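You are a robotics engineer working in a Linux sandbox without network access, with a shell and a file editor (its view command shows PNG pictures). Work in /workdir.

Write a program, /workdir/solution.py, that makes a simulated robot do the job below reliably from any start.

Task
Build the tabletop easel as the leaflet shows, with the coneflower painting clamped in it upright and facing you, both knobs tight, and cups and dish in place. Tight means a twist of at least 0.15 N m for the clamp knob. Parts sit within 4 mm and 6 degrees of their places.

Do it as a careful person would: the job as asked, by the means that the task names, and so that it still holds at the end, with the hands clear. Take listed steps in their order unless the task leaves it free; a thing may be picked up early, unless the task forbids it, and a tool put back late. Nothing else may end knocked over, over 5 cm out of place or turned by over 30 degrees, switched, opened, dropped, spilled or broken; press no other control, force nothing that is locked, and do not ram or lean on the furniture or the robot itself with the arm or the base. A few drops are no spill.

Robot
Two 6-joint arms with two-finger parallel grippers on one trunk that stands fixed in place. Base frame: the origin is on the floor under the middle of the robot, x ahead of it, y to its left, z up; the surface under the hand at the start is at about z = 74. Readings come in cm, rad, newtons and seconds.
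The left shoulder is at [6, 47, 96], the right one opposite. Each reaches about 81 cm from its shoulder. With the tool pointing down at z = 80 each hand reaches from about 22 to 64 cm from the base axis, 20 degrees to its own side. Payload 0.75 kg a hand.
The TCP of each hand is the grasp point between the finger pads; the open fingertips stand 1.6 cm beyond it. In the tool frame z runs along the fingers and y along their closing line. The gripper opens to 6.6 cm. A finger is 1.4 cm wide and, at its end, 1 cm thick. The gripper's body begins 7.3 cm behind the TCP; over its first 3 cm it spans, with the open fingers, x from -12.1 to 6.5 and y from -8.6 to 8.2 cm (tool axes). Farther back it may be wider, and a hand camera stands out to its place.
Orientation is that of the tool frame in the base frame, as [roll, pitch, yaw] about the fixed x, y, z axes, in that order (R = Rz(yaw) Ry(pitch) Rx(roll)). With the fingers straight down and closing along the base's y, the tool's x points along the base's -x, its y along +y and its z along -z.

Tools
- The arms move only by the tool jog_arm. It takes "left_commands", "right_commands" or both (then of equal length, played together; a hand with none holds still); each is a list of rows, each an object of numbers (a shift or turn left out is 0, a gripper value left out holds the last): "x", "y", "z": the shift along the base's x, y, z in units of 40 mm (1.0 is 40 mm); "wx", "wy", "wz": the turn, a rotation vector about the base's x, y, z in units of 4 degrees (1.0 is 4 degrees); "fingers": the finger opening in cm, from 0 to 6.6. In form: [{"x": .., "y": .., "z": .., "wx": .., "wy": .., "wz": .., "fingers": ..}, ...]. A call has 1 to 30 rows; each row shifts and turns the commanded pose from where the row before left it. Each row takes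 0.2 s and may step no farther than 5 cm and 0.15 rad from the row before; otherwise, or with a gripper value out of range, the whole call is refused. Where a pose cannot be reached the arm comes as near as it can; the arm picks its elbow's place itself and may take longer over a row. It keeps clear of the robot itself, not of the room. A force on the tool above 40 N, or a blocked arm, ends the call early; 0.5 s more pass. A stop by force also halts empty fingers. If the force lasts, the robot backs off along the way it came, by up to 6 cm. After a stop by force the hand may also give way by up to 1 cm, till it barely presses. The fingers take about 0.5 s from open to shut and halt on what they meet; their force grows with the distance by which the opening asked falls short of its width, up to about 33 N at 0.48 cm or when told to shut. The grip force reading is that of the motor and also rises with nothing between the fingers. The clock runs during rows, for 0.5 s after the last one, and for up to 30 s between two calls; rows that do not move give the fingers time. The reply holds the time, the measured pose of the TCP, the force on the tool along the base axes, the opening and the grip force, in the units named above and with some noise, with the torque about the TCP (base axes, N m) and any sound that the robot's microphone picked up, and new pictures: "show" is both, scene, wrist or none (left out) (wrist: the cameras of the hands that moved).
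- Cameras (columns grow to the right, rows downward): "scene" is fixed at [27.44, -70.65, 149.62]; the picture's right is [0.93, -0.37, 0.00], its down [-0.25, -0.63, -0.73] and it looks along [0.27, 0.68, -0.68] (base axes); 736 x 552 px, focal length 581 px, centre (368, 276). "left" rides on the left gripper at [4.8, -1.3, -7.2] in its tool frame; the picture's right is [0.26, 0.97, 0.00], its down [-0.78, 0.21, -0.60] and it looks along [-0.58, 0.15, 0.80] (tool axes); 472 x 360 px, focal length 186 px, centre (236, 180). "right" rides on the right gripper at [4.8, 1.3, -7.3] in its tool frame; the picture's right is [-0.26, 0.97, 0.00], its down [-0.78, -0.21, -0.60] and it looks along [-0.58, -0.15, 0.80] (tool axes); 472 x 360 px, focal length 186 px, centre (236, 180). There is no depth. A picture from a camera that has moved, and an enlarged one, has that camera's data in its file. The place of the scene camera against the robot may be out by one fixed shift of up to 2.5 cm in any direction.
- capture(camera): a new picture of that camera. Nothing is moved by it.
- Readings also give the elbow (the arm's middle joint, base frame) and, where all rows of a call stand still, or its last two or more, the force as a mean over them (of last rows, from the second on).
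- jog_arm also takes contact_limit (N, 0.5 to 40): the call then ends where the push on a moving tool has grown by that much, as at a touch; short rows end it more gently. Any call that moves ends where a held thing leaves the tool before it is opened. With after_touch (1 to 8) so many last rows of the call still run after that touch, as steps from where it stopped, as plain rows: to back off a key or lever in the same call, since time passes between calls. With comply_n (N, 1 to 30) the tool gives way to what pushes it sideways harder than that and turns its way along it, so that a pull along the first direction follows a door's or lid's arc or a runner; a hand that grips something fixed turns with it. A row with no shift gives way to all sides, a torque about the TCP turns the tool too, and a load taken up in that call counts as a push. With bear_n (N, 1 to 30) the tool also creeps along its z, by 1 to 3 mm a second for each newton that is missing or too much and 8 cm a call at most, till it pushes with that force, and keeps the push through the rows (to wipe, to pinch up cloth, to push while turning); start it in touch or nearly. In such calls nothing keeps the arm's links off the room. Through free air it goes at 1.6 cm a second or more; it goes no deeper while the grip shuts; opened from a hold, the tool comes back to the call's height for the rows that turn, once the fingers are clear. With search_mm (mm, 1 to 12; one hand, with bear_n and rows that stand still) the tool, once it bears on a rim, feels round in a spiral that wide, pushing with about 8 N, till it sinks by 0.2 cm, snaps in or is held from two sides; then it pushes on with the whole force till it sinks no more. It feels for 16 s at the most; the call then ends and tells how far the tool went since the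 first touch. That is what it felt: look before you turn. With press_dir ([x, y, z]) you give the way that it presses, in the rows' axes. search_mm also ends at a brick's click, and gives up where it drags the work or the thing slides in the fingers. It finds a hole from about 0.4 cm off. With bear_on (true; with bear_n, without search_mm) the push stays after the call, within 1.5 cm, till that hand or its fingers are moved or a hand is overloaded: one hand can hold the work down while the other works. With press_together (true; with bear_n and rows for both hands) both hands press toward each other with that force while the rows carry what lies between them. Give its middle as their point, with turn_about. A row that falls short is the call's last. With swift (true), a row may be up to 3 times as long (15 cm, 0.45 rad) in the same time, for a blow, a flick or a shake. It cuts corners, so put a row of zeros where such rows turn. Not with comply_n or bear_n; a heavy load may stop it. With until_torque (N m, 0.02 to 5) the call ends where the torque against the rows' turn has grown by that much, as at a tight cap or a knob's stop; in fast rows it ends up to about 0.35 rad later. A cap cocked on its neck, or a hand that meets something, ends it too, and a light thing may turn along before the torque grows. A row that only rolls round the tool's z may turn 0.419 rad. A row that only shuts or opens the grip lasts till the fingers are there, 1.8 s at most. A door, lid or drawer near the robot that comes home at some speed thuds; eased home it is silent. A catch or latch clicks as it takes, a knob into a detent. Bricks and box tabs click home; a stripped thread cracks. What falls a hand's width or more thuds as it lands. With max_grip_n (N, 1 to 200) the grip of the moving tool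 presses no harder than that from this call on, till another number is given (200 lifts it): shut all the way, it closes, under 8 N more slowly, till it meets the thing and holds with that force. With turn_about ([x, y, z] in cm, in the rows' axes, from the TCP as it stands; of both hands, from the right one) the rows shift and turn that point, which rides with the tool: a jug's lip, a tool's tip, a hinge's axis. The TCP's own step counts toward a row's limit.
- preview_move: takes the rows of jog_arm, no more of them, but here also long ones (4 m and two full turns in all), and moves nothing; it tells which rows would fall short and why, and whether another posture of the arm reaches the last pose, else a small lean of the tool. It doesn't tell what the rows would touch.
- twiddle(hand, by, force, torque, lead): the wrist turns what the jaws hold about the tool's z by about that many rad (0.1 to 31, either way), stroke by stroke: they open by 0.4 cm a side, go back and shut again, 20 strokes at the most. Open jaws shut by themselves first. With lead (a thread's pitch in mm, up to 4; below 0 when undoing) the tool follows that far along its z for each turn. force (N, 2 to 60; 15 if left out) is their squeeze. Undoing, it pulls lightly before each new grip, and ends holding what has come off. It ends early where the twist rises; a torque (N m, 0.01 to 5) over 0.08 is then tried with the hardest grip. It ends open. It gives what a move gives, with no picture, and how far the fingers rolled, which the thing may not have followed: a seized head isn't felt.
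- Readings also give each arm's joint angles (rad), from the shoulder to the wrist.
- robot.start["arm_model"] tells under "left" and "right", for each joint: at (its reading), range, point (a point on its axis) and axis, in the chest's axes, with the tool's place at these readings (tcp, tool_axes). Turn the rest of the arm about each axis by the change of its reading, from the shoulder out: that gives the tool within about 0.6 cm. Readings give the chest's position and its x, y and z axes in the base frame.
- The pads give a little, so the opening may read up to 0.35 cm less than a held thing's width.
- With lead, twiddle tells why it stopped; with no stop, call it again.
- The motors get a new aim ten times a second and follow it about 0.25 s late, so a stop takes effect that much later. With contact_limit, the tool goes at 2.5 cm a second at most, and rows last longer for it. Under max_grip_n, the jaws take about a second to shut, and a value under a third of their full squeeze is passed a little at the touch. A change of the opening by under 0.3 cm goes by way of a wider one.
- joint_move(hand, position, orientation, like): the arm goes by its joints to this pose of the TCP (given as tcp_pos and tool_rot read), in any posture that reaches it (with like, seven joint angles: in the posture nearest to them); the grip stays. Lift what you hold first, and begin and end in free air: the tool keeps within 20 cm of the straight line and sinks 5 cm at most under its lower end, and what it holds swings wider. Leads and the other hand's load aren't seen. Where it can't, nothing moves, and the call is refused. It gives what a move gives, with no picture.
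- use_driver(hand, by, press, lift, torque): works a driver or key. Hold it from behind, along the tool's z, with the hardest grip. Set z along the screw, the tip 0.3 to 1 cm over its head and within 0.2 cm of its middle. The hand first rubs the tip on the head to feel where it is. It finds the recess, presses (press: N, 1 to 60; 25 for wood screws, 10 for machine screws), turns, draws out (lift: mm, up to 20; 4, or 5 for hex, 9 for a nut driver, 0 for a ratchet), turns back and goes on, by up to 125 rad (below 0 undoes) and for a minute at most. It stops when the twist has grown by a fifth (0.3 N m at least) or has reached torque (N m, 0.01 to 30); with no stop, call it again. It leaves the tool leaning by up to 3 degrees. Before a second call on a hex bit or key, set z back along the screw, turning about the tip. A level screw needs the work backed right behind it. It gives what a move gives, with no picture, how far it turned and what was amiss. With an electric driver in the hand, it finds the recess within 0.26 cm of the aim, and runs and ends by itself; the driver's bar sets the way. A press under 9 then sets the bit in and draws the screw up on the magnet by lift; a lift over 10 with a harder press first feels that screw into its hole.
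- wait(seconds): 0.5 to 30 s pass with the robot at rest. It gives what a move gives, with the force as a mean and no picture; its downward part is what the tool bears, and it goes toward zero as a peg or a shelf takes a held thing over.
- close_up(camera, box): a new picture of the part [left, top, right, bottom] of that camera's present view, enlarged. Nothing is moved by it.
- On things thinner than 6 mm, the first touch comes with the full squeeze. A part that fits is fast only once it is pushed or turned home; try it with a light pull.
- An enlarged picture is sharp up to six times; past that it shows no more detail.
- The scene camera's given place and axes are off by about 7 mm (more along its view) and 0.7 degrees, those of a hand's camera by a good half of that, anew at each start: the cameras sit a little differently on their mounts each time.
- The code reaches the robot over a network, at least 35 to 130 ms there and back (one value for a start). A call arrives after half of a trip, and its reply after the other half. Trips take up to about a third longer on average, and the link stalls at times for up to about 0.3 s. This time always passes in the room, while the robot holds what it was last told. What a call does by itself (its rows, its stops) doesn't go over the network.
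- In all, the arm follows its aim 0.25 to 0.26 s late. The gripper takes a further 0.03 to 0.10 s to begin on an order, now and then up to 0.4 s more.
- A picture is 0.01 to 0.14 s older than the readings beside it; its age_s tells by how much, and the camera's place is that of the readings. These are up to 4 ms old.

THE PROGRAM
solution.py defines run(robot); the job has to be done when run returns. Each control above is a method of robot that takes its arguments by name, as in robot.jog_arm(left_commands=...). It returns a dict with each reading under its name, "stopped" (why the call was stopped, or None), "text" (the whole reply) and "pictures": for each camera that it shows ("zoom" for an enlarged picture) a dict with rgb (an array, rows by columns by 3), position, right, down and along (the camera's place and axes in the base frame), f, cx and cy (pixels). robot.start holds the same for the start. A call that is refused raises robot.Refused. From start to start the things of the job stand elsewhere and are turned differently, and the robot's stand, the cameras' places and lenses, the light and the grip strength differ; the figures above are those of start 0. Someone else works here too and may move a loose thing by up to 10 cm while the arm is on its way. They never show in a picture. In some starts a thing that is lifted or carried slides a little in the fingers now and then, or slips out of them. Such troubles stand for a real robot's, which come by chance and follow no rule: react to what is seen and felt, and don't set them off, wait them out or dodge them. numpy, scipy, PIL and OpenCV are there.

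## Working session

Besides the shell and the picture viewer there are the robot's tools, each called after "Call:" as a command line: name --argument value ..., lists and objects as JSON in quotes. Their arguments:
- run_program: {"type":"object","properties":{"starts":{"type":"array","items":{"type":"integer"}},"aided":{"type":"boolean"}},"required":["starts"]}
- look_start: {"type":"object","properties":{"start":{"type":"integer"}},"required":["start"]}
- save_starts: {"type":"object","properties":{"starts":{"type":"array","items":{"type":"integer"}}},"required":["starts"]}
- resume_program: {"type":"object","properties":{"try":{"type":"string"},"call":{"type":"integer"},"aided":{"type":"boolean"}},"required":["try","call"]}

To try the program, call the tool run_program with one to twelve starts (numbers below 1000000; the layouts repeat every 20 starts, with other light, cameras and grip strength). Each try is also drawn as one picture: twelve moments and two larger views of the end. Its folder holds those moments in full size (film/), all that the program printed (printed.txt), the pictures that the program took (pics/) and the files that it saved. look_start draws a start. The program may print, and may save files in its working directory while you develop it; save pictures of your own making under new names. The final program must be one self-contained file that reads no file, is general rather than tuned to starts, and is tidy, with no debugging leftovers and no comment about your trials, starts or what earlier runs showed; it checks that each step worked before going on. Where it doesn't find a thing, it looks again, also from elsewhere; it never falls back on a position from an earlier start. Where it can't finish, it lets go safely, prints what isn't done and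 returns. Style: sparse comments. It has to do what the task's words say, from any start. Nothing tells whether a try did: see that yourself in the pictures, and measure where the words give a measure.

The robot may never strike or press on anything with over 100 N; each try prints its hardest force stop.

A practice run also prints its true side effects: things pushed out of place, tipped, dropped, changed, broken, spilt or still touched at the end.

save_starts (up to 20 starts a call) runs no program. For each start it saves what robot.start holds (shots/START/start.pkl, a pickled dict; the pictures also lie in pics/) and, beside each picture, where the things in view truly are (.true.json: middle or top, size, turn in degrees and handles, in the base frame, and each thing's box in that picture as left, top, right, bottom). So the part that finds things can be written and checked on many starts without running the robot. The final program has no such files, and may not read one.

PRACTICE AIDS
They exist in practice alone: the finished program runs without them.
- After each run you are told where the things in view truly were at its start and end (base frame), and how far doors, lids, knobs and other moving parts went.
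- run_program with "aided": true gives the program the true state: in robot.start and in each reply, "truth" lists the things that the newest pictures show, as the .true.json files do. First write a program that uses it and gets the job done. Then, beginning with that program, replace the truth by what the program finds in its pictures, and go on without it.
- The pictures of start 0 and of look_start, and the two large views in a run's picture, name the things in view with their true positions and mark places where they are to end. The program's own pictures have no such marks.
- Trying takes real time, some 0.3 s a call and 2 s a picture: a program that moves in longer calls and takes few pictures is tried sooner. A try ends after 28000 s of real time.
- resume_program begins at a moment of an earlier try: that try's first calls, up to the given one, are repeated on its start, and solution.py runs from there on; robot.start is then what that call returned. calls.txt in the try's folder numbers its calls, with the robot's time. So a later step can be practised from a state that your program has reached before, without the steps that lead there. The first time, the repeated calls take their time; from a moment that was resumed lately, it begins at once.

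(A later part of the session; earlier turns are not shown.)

View /workdir/v/b.png

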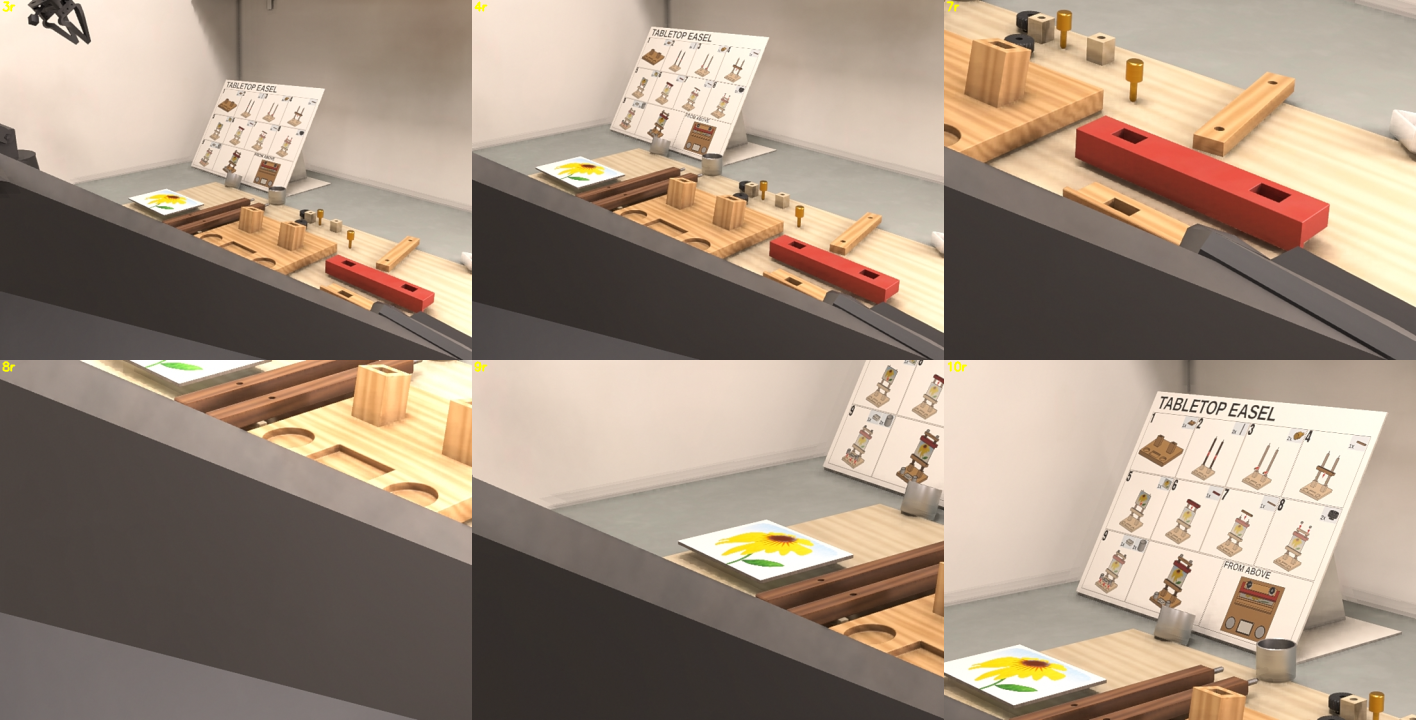

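View /workdir/runs/034_start1039/film.png

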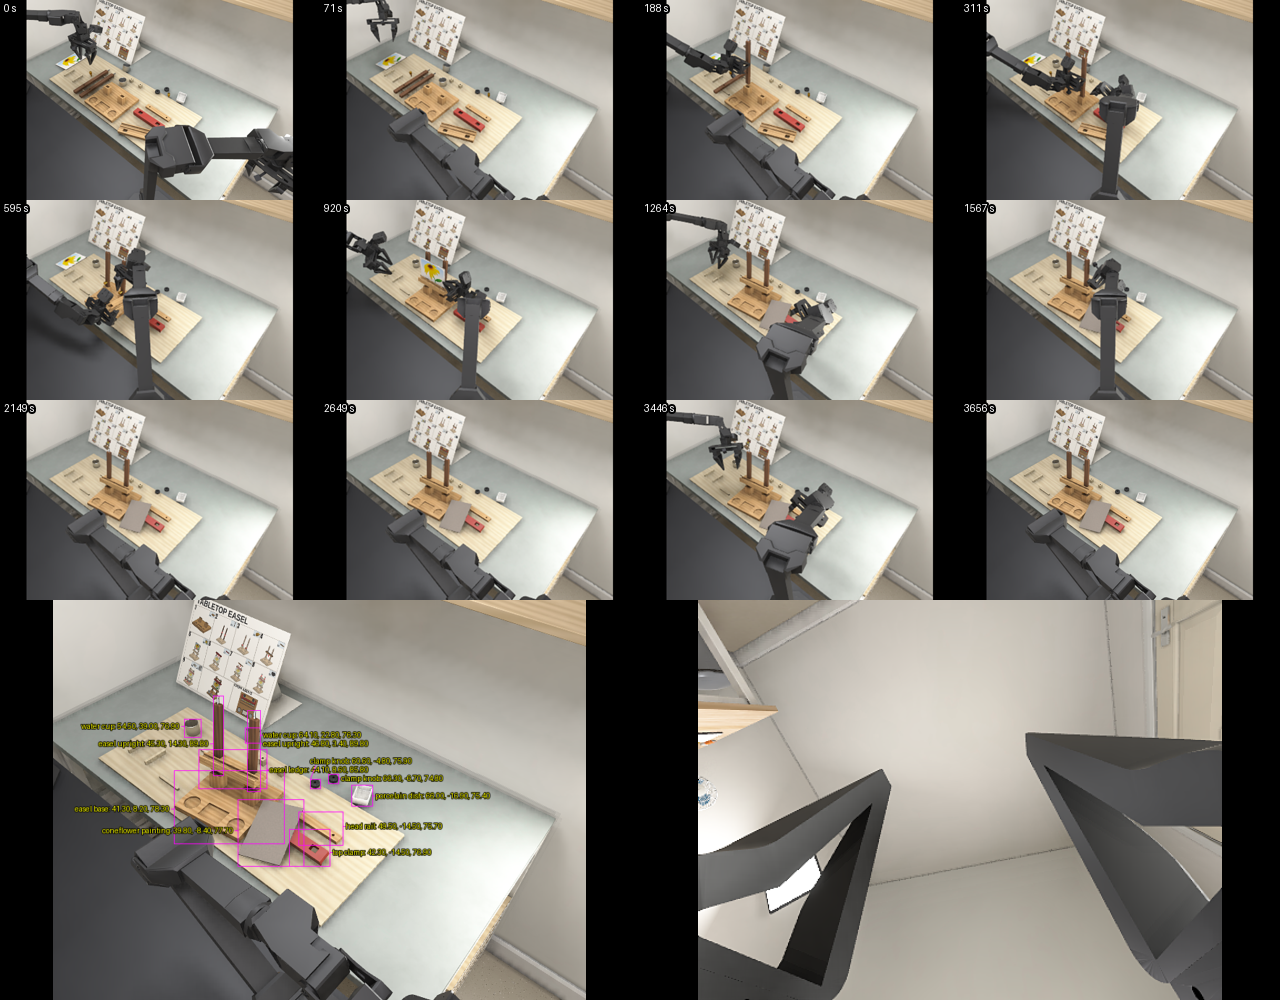

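```bash
cd /workdir; wc -l src/*.py; cat lg2.sh; ls runs
```

```text
[ctx8] x_run.py recreated; bak/ has src backups; mock.py RUN = kinematic smoke test (no vision). exp7.py = painting pick experiment
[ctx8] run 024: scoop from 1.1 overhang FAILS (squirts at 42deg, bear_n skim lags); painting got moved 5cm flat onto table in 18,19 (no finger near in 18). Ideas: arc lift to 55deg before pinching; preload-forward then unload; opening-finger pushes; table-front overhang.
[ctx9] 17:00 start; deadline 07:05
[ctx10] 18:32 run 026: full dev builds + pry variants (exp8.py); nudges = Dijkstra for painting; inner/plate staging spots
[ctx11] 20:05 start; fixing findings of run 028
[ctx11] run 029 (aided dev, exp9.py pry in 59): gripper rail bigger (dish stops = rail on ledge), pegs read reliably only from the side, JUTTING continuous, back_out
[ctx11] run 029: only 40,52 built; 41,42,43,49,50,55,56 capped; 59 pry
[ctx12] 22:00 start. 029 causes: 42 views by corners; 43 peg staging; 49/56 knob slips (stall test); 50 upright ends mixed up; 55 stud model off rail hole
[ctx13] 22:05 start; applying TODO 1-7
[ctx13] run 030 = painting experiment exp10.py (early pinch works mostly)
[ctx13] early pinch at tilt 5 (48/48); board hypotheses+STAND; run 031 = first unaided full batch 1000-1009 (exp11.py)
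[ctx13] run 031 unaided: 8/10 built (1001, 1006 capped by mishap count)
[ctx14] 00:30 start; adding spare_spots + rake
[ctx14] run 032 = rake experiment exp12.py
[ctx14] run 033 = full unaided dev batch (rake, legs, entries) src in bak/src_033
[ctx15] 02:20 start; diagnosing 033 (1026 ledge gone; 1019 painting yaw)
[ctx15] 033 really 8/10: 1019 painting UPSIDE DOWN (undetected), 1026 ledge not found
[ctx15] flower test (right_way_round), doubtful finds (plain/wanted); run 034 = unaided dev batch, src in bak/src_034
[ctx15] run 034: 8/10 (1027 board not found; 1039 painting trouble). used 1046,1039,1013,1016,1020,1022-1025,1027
   360 src/a_geom.py
    98 src/b_parts.py
   212 src/c_vision.py
   207 src/d_find.py
   323 src/e_arm.py
   316 src/f_bench.py
   922 src/g_handling.py
   480 src/h_build.py
    11 src/x_run.py
  2929 total
#!/bin/bash
# lg2.sh RUNDIR from to [pattern]: condensed log between call numbers
awk -v a=${2:-0} -v b=${3:-99999} '$1+0>=a && $1+0<=b' /workdir/runs/$1/log.txt | grep -v '|   fit .*[0-9] *[0-9.]*s$\|CHECKPOINT\||     [a-z]* [0-9]\|^  \|^Trace\|^$\|^During' | grep "${4:-.}" | sed 's/  */ /g; s/np.float64//g' | cut -c1-${W:-140}
001_start0
003_start17
004_start0
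005_start0
005_start1
005_start13
005_start18
006_start1
006_start14
006_start17
007_start0
007_start10
008_start0
009_start0
010_start0
011_start0
011_start1
011_start10
011_start13
011_start14
011_start17
011_start8
012_start0
012_start11
012_start13
012_start16
012_start18
012_start2
012_start3
013_start3
014_start3
015_start3
016_start3
017_start3
018_start15
018_start16
018_start2
018_start3
018_start5
019_start12
019_start6
020_start16
021_start16
022_start10
022_start14
022_start16
022_start2
022_start3
024_start1
024_start14
024_start17
024_start18
024_start19
024_start21
024_start28
024_start34
024_start37
024_start8
025_start1
025_start14
025_start17
025_start18
025_start19
025_start21
025_start28
025_start38
025_start39
025_start8
028_start1
028_start11
028_start13
028_start14
028_start19
028_start39
028_start4
028_start7
028_start8
028_start9
029_start40
029_start41
029_start42
029_start43
029_start49
029_start50
029_start52
029_start55
029_start56
029_start59
030_start117
030_start118
030_start119
030_start61
030_start68
030_start77
030_start79
030_start81
030_start94
030_start99
031_start1000
031_start1001
031_start1002
031_start1003
031_start1004
031_start1005
031_start1006
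031_start1007
031_start1008
031_start1009
032_start1001
032_start1004
032_start1006
032_start22
032_start25
032_start29
032_start31
032_start33
032_start35
032_start36
033_start1010
033_start1011
033_start1012
033_start1014
033_start1015
033_start1017
033_start1018
033_start1019
033_start1021
033_start1026
034_start1013
034_start1016
034_start1020
034_start1022
034_start1023
034_start1024
034_start1025
034_start1027
034_start1039
034_start1046
```

```bash
cd /workdir; cat src/f_bench.py
```

```text
# ---------------------------------------------------------------- the bench and looking at it

class Part(Body):
    def __init__(self, name):
        super().__init__(name, SHAPES[name])
        self.found = self.plain = self.placed = self.level = False
        self.side, self.source = 0, EYE

    @property
    def held(self):
        return isinstance(self.parent, Hand)

    @property
    def corners(self):
        return apply(self.T, self.shape.corners)


class Bench:
    def __init__(self, robot):
        self.robot, self.belief = robot, Belief()
        self.trunk = Body('trunk', TRUNK)
        self.stand = Body('stand', STAND, parent=self.trunk)
        self.arms = [Arm(robot, self.belief, side, self.trunk) for side in SIDES]
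        for arm, other in zip(self.arms, self.arms[::-1]):
            arm.pair, arm.other = self.arms, other
        self.camera = Body('scene camera', local=stated_pose(robot.start['pictures']['scene']), parent=self.trunk)
        self.belief.forget(self.trunk, spread((2.5, 2.5, 0.5), (0.2, 0.2, 1.2)))
        self.belief.forget(self.camera, spread(1.5, 0.8))
        self.board = Body('board', SHAPES['board'], shift(47, 0, BOARD_Z))
        self.rests = Body('rests', SHAPES['rests'], parent=self.board)
        self.leaflet = Body('leaflet', SHAPES['leaflet'], shift(23, 35, TABLE_Z - BOARD_Z) @ turn(Y, 27), self.board)
        self.table, room = Body('table', TABLE, parent=self.board), Body('room', ROOM, parent=self.board)
        self.fixed = [self.board, self.rests, self.leaflet, self.table, room, self.trunk]
        self.kit = [Part(name) for name in KIT]
        self.base = self.kit[0]
        for body in [self.leaflet] + self.kit:
            self.belief.forget(body, spread(0, 0))

    @property
    def parts(self):
        return [p for p in self.kit if p.found]

    @property
    def wanted(self):
        """The parts that are missing or have not been seen plainly."""
        return [p for p in self.kit if not (p.found and p.plain)]

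    def blockers(self, but=None):
        return self.fixed[:3] + [p for p in self.parts if p is not but]

    def obstacles(self, arm, without=()):
        return self.fixed + arm.other.bodies + [p for p in self.parts if p is not arm.held and p not in without]

    def travel(self, arm, q, fingers=None):
        for _ in range(4):
            for knot in arm.route(q, self.obstacles(arm)):
                due = fingers is not None and not arm.held and (fingers < arm.gap or np.array_equal(knot, q))
                arm.follow([knot], fingers=fingers if due else None)
            cm, degrees = apart(arm.T, arm.fk(q))
            if np.abs(arm.q - q).max() < 0.08 or cm < 1.5 and degrees < 5 and np.abs(arm.q - q).max() < 0.4:
                return
        raise Mishap('the %s arm did not get to its place' % arm.name)

    def park(self, arm):
        """Draws the arm back to where it is least in the scene camera's way."""
        if arm.home is None:
            homes = np.array([(yaw * arm.side, *fold) for yaw in (0, 0.3, 0.7, 1.2, 1.6) for fold in FOLDS])
            points = apply(self.board.T, box(np.arange(-20, 25, 4), np.arange(-46, 50, 4), (1, 20)))
            covered = [hidden(self.camera.T[:3, 3], points, arm.bodies_at(q)).mean() for q in homes]
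            cost = covered + 0.0003 * np.arange(len(homes)) + (arm.room(homes, OPEN, self.fixed) < 2.9)
            arm.home = homes[np.argmin(cost)]
        if apart(arm.T, arm.fk(arm.home))[0] > 3 or norm(arm.q - arm.home) > 0.8:
            self.travel(arm, arm.home)

    def screens(self, arm=None):
        return arm.fingers + arm.other.bodies if arm else self.arms[0].bodies + self.arms[1].bodies + [self.stand]

    def pixels(self, arm, points):
        """Where the points lie in the whole picture of a hand's camera or the scene's, as shares of its size."""
        whole, camera = self.robot.start['pictures'][arm.name if arm else 'scene'], arm.camera if arm else self.camera
        local = apply(inv(camera.T), points)
        return whole['f'] * local[:, :2] / np.maximum(local[:, 2:], 0.1) / whole['rgb'].shape[1::-1] + 0.5

    def shows(self, arm, points, without=()):
        """The share of the points that a hand's camera or the scene's can see."""
        eye = (arm.camera if arm else self.camera).T[:3, 3]
        covered = hidden(eye, points, self.screens(arm) + [b for b in self.blockers() if b not in without])
        return np.mean(~covered & np.all(np.abs(self.pixels(arm, points) - 0.5) < 0.48, 1))

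    def snap(self, arm=None, points=None, most=5.5):
        """A view from a hand's camera or else the scene's, enlarged round the points if there are any."""
        if points is None:
            return self.crop(arm)
        uv = np.clip(self.pixels(arm, points), 0, 1)
        return self.crop(arm, (uv.min(0) + uv.max(0)) / 2, max(np.ptp(uv, axis=0).max() * 1.15, 1 / most))

    def crop(self, arm, middle=None, share=1.0):
        name = arm.name if arm else 'scene'
        if share < 0.85:
            corner, size = np.clip(middle - share / 2, 0, 1 - share), self.robot.start['pictures'][name]['rgb'].shape[1::-1]
            reply = self.robot.close_up(camera=name, box=[int(v) for v in np.r_[corner * size, (corner + share) * size]])
        else:
            reply = self.robot.capture(camera=name)
        return View(reply['pictures']['zoom' if share < 0.85 else name], arm.camera if arm else self.camera, self.screens(arm))

    def tiles(self):
        """Enlarged scene views that cover the table."""
        uv = self.pixels(None, apply(self.board.T, box(np.arange(-20, 29, 4), np.arange(-48, 53, 4), (-1, 3))))
        uv, views = uv[np.all((uv > 0) & (uv < 1), 1)], []
        middles = box(*[np.linspace(0.2, 0.8, 13)] * 2, (0,))[:, :2]
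        while len(uv):
            inside = np.abs(uv - middles[:, None]).max(2) < 0.2001
            best = np.argmax(inside.sum(1) * inside[:, np.argmax(norm(uv - uv.mean(0), axis=1))])
            views.append(self.crop(None, middles[best], 0.43))
            uv = uv[~inside[best]]
        return views

    def fit(self, views, bodies, least=0.45):
        return fit(self.belief, views, bodies, self.blockers(), least)[0] >= least

    def borne_out(self, views, part):
        """How well the views bear out the part's pose."""
        match = matches(views, part, self.blockers())
        return match.mean() if len(match) > 20 else 0.0

    def marks(self, views, part, T=EYE):
        """The evidence of an upright's stud and hole, by which its ends differ, for its pose changed by T."""
        marks = Body('marks', MARKS, part.T @ T)
        return np.sum(matches(views, marks, self.blockers(part)) - 0.45) if part.name == 'upright' else 0

    def right_way_round(self, views, part):
        """False if the flower shows that the painting is another way round than was thought, which is then put right."""
        if part.name != 'painting':
            return True
        misfits = [sum(misfit(view, part.T @ T, self.blockers(part)) for view in views) for T in WAYS_ROUND]
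        log('   flower',*misfits) #DEV
        if misfits[0] < min(misfits) + 15:
            return True
        self.belief.reframe(part, WAYS_ROUND[np.argmin(misfits)])
        return False

    def belied(self, views, part, least):
        """Whether the views should show much of the part, and don't."""
        match = matches(views, part, self.blockers())
        return len(match) > max(20, 0.45 * len(matches(views, part, []))) and match.mean() < least

    def orient(self, view, without=()):
        """Places a view's camera by all that lies still in it."""
        return self.fit([view], [self.board, self.rests] + [p for p in self.parts if p not in without and not p.held], 0.35)

    def unsettle(self, part, cm):
        """Allows for the part having stirred by about that much."""
        half, middle = np.ptp(part.shape.corners, axis=0) / 2, part.T @ pose(part.shape.centre)
        if part.held:
            self.belief.loosen(part, spread((cm, 0.1 * cm, cm), (3 * cm, 12 * cm, 2 * cm)), part.parent.T @ pose(PAD))
        elif part.level:
            self.belief.loosen(part, spread((cm, cm, 0.003), (0.01, 0.01, cm / part.shape.radius / DEG)), pose(part.centre))
        else:
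            self.belief.loosen(part, spread(0.7 * cm, cm / np.sqrt(half @ half - half ** 2) / DEG), middle)

    def vantage(self, arm, points, distance, way=-Z, leeway_degrees=35):
        """Joint angles from which a hand's camera sees the points from about that distance along that way."""
        points = np.reshape(points, (-1, 3))
        sights = unit(unit(way) + RANDOM.normal(size=(700, 3)) * leeway_degrees * DEG / 2)
        ranges = distance * RANDOM.uniform(0.85, 1.25, 700)
        R = rot(sights * RANDOM.uniform(-np.pi, np.pi, (700, 1))) @ swing(unit((0, -0.3, 1)), sights)
        cameras = pose(points.mean(0) - sights * ranges[:, None], R)
        bodies = self.obstacles(arm)
        cost, q = arm.reach((cameras @ inv(arm.camera.local))[:, None], OPEN, bodies, 2.0)
        cost += 0.25 * norm((q[:, 0] - arm.q) * PACE, axis=1) + (between(sights, way) / leeway_degrees) ** 2
        best = [i for i in np.argsort(np.nan_to_num(cost, nan=np.inf))[:25] if np.isfinite(cost[i])]
        if not best:
            raise Mishap('the %s hand has no place to look from' % arm.name)
        return q[min(best, key=lambda i: cost[i] + 4 * hidden(cameras[i, :3, 3], points, bodies).mean()), 0]

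    def find_board(self):
        view = self.snap()
        outlines = [Outline(view, body, [self.board], 8) for body in (self.board, self.rests)]
        shifts = box(np.arange(-14, 14.1, 0.7), np.arange(-20, 20.1, 0.7), (0,))
        score = sum(weight * view.edge_score(view.project(apply(o.body.T, o.body.shape.P[o.index]) + shifts[:, None]),
                                             o.normal, 2).mean(1) for o, weight in zip(outlines, (1, 0.3)))
        views = [view, self.snap(None, apply(self.board.T, box((-17, 17), (-36, 40), (0,))))]
        before, start, results = self.belief.save(), self.board.local, []
        for _ in range(4):
            best = shifts[np.argmax(score)]
            score[norm(shifts - best, axis=1) < 3] = -np.inf
            self.board.local = pose(best) @ start
            share = fit(self.belief, views, [self.board, self.rests], self.blockers(), 0)[0]
            results.append((share - 0.05 * bool(results), self.board.local, self.belief.save()))
            self.belief.restore(before)
        log('BOARD',*['%.2f %s'%(r[0],r[1][:2,3]) for r in results]) #DEV
        share, self.board.local, best = max(results, key=first)
        if share < 0.4:
            raise Mishap('the board was not found')
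        self.belief.restore(best)
        self.belief.loosen(self.leaflet, spread((3, 4, 0.05), (0.1, 0.7, 4)), pose(self.leaflet.T[:3, 3]))
        found = any(self.fit([view], [self.leaflet], 0.55) for _ in range(4))
        self.leaflet.local = shift(-1.5 if found else -4) @ self.leaflet.local
        self.belief.forget(self.leaflet, spread(0, 0))

    def ground(self):
        return Ground([self.board, self.rests, self.table] + [p for p in self.parts if p is self.base and p.placed])

    def adopt(self, part, poses, views):
        """Fits the part from each of these poses, then turned over and laid level, and keeps what is borne out best."""
        before, results = self.belief.save(), [(0, 0, None, 0, None)]

        def weigh(T, favour, level=False):
            part.local, part.parent, part.found, part.level = T, None, True, level
            self.belief.forget(part, spread(0.04, 0.3))
            self.unsettle(part, 0.25)
            self.fit(views, [part], 0.3)
            match = matches(views, part, self.blockers())
            log('   ',part.name,'%.2f'%favour,len(match),'%.2f %.0f'%(np.sum(match)/(len(match)+1e-9),np.sum(match-.45)),part.T[2,:3].round(2),part.centre.round(1),'%.0f'%self.marks(views,part)) #DEV
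            if len(match) > 12:
                results.append((favour * (np.sum(match - 0.45) + 4 * self.marks(views, part)), match.mean(), part.T, favour, self.belief.save()))
            self.belief.restore(before)

        for T, favour in poses:
            weigh(T, favour)
        _, share, T, favour, _ = max(results, key=first)
        for flip in FLIPS.get(part.name, ()) if share > 0.45 else ():
            weigh(T @ flip, favour * (0.8 if (T @ flip - T)[2, :3] @ UPS[part.name][0] < -1 else 1))
        for _, share, T, favour, _ in sorted(results, key=first)[-2:]:
            level = self.ground().level(part.name, T) if share > 0.45 else None
            if level is not None:
                weigh(level, 1.25 * favour, True)
        _, share, _, _, best = max(results, key=first)
        if share > 0.58:
            self.belief.restore(best)
            self.right_way_round(views, part)
            balls = part.shape.balls()
            points = apply(part.T, balls[balls[:, 3] > 0, :3])
            shown = np.any([view.shows(points, self.blockers(part)[1:]) for view in views], 0).mean()
            part.plain = share > 0.72 and shown > 0.5
            log('   adopted',part.name,'%.2f %.2f'%(share,shown),'' if part.plain else 'DOUBT') #DEV
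        return share > 0.58

    def seek(self, parts, views, last=None):
        """Looks for these parts in the views: everywhere, or round the pose in which one was last known.
        A doubtful find gives way only to a plain one."""
        def known():
            return [p for p in self.parts if p is not self.base or not p.placed]

        search = Search(views, self.board, self.leaflet, self.ground(), known())
        for part in parts:
            before, doubtful, part.found = self.belief.save(), part.found, False
            for _ in range(2):
                poses, scores = search.candidates(part.name, known(), None if last is None else apply(last, part.shape.centre), 14)
                likely = [(T, s) for T, s in zip(poses, scores) if s > max(0.65 * scores[0], 0.12)]
                if self.adopt(part, likely + ([] if last is None else [(last, max(scores[0], 0.12))]), views):
                    sight = unit(part.centre - views[0].camera.T[:3, 3])
                    self.belief.loosen(part, spread((0, 0, 0.05 if part.level else 0.35), 0), pose(part.centre, swing(Z, sight)))
                    break
            if doubtful and part in self.wanted:
                self.belief.restore(before)

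    def recheck(self, parts, views):
        """Gives up those of the parts that the views belie, and looks for all that are wanted."""
        for part in parts:
            if part.found and part.parent is None and not part.placed:
                self.unsettle(part, 0.1)
                self.fit(views, [part], 0.55)
                part.found = not self.belied(views, part, 0.55)
        if self.wanted:
            self.seek(self.wanted, views)

    def survey(self):
        """Checks that the loose parts lie where they were thought to, and finds those that don't."""
        for arm in self.arms:
            self.park(arm)
        views = self.tiles()
        for view in views:
            self.orient(view)
        self.recheck(self.kit, views)

    def hunt(self):
        """Looks for the wanted parts from new places."""
        for arm in self.arms:
            for place in RANDOM.permutation(box((-10, 2, 15), (3, 24, 44), (0,)))[:, :2]:
                if self.wanted and not arm.held:
                    with contextlib.suppress(Mishap):
                        self.scan(arm, [place], 26)
            self.park(arm)

    def scan(self, arm, places, distance=34):
        """Looks at these places on the board with a hand's camera, for the parts that are still wanted too."""
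        for x, y in places:
            self.travel(arm, self.vantage(arm, apply(self.board.T, (x, y * arm.side, 0)), distance), OPEN)
            view = self.snap(arm)
            if self.orient(view):
                self.recheck(self.wanted, [view])

    def gauge_camera(self, arm):
        """Finds how the hand's camera sits, from the fingers at two openings."""
        for gap in (2.0, OPEN):
            arm.grip(gap)
            arm.send([{}])
            view = self.snap(arm)
            view.screens = arm.tips
            fit(self.belief, [view], arm.tips, [])

    def get_bearings(self):
        for arm in self.arms:
            self.park(arm)
        self.find_board()
        for arm in self.arms:
            arm.home = None
        self.survey()
        for arm in self.arms:
            self.gauge_camera(arm)
            self.scan(arm, ((-8, 8), (14, 10), (12, 32), (-8, 30)))
            self.park(arm)
```

```bash
cd /workdir; W=190 ./lg2.sh 034_start1039 500 760 | head -230
```

```text
501 771| flower 18 96 103 103
501 771| adopted painting 0.91 1.00 
507 781| hover [0.02 0.04 0.01] [13.5 4.1 -6. ]
512 787| flower 18 92 99 99
512 787| adopted painting 0.91 1.00 
512 787| shoved to [ 6.92 42.27 0.19] [-0.98 0.01 -0.18]
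512 787| SHOVE painting 8.6 left 6.2 [ 6.92 42.27 0.19 7.03 39.67 0.2 ]
516 793| flower 19 96 101 101
516 793| adopted painting 0.91 1.00 
523 804| hover [ 0.06 -0.02 0.04] [ 6.8 1.7 -4.8]
528 810| flower 18 92 101 101
528 810| adopted painting 0.84 0.99 
528 810| shoved to [ 6.9 39.67 0.21] [-1. -0. -0.]
534 816| adopted dish 0.87 1.00 
534 816| PLAN painting [('12.3', 'l', 'tuple'), ('inf', 'l', 'NoneType'), ('inf', 'r', 'NoneType')]
534 816| hold left [ 0. 1.5 10.2] z [ 0. -0. -1.] y [1. 0. 0.] q [ 0.54 0.89 1.3 -0.78 1.6 0.8 ]
538 825| flower 26 104 112 112
538 825| adopted painting 0.90 1.00 
543 832| touch down [ 0.02 0.03 -0.01] [-8.4 -3.8 6.8]
550 846| gap 0.31 for 0.40
553 848| flower 8 51 55 55
553 848| PLAN painting [('7.7', 'l', 'tuple'), ('inf', 'l', 'NoneType')]
553 848| hold left [-0. 1.36 9.76] z [ 0. -0. -1.] y [1. 0. 0.] q [ 0.14 0.46 1.6 -0.4 1.16 0.34]
553 848| to [ 0. -7.2 3.5] z [0. 1. 0.] y [-1. 0. -0.]
559 862| flower 13 26 15 15
570 881| closing, off by [ 0.02 -0.05 0.04] [-0.6 -1.3 1.4]
571 882| gap 0.31 for 0.40
576 890| flower 21 53 62 62
576 890| PLAN painting [('2.3', 'r', 'NoneType')]
576 890| hold right [-0.01 -7.18 3.49] z [0. 1. 0.] y [-1. 0. -0.] q [ 0.6 0.69 2. 1.61 1.4 -2.82]
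582 900| flower 21 109 119 119
588 900| sight 6 off [-0.14 0.24 2.06] [-0.2 0.24 1.95] [ 0.58 -0.11 -0.32]
600 911| place share 0.54 3384
602 911| EASEL 0.73 [-5.25 0.09] 2.0
605 911| flower 21 109 119 119
605 911| sight 6 off [-0.23 0.22 0.48] [-0.43 0.22 0.61] [-0.68 0.32 -1.05]
617 924| place share 0.53 3232
620 924| EASEL 0.75 [-5.13 0.06] 2.4
623 924| flower 21 109 119 119
623 924| sight 6 off [-0.25 0.23 0.29] [-0.45 0.23 0.33] [-0.22 0.1 -1.05]
624 931| entered to -0.45 [-0.14 0.38] [-12.1 -5. 13.5]
639 942| EASEL 0.41 0.70 0.66 [-4.49 -0.51] 5.5
642 942| flower 22 110 120 120
642 942| sight 6 off [-0.69 0.48 0.5 ] [-0.8 0.48 0.35] [ 0.76 0.11 -0.56]
654 956| sight 6 off [-0.28 0.18 0.1 ] [-0.27 0.18 0.21] [-0.6 -0.62 0.09]
655 959| entered to -0.42 [-0.11 0.2 ] [-7.8 -3.7 7.4]
664 964| place share 0.54 3445
666 964| EASEL 0.77 [-4.33 -0.61] 6.4
669 964| flower 22 110 122 122
669 964| sight 6 off [-0.07 0.14 0.58] [-0.37 0.15 0.61] [-0.15 -0.03 -1.56]
683 976| EASEL 0.76 [-4.11 -0.73] 7.6
686 976| flower 21 109 121 121
686 976| sight 6 off [-0.14 0.13 0.26] [-0.4 0.13 0.25] [ 0.05 0.11 -1.32]
687 981| entered to 0.68 [ 0.25 -0.25] [-11.5 -6.8 8.1]
688 983| push to -0.50: 0.03 [ 0.24 -0.2 ] [-9.5 -5.7 11.1]
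694 987| place share 0.41 2077
697 987| EASEL 0.71 0.70 0.65 [-4.1 -0.73] 7.6
697 987| flower 25 103 113 113
697 987| REST painting [ 0.03 -0.82 0.04 -0.08 4.88 0.51]
697 987| MISHAP the painting is not home
703 999| EASEL 0.80 [-4.09 -0.74] 7.7
705 999| trace painting 0.00 709 0.39 0.03
705 999| trace painting 0.46 754 0.42 0.23
711 1016| EASEL 0.77 [-4.1 -0.74] 7.7
713 1016| trace painting 0.00 795 0.41 -0.04
713 1016| trace painting 0.46 824 0.43 0.25
728 1046| adopted cup 0.71 1.00 DOUBT
732 1058| flower 5 9 0 0
732 1058| adopted painting 0.85 0.19 DOUBT
734 1063| flower 0 0 0 0
734 1063| adopted painting 0.79 0.10 DOUBT
742 1088| flower 0 0 0 0
742 1088| adopted painting 0.77 0.03 DOUBT
744 1092| flower 29 40 0 0
744 1092| adopted painting 0.94 0.39 DOUBT
```

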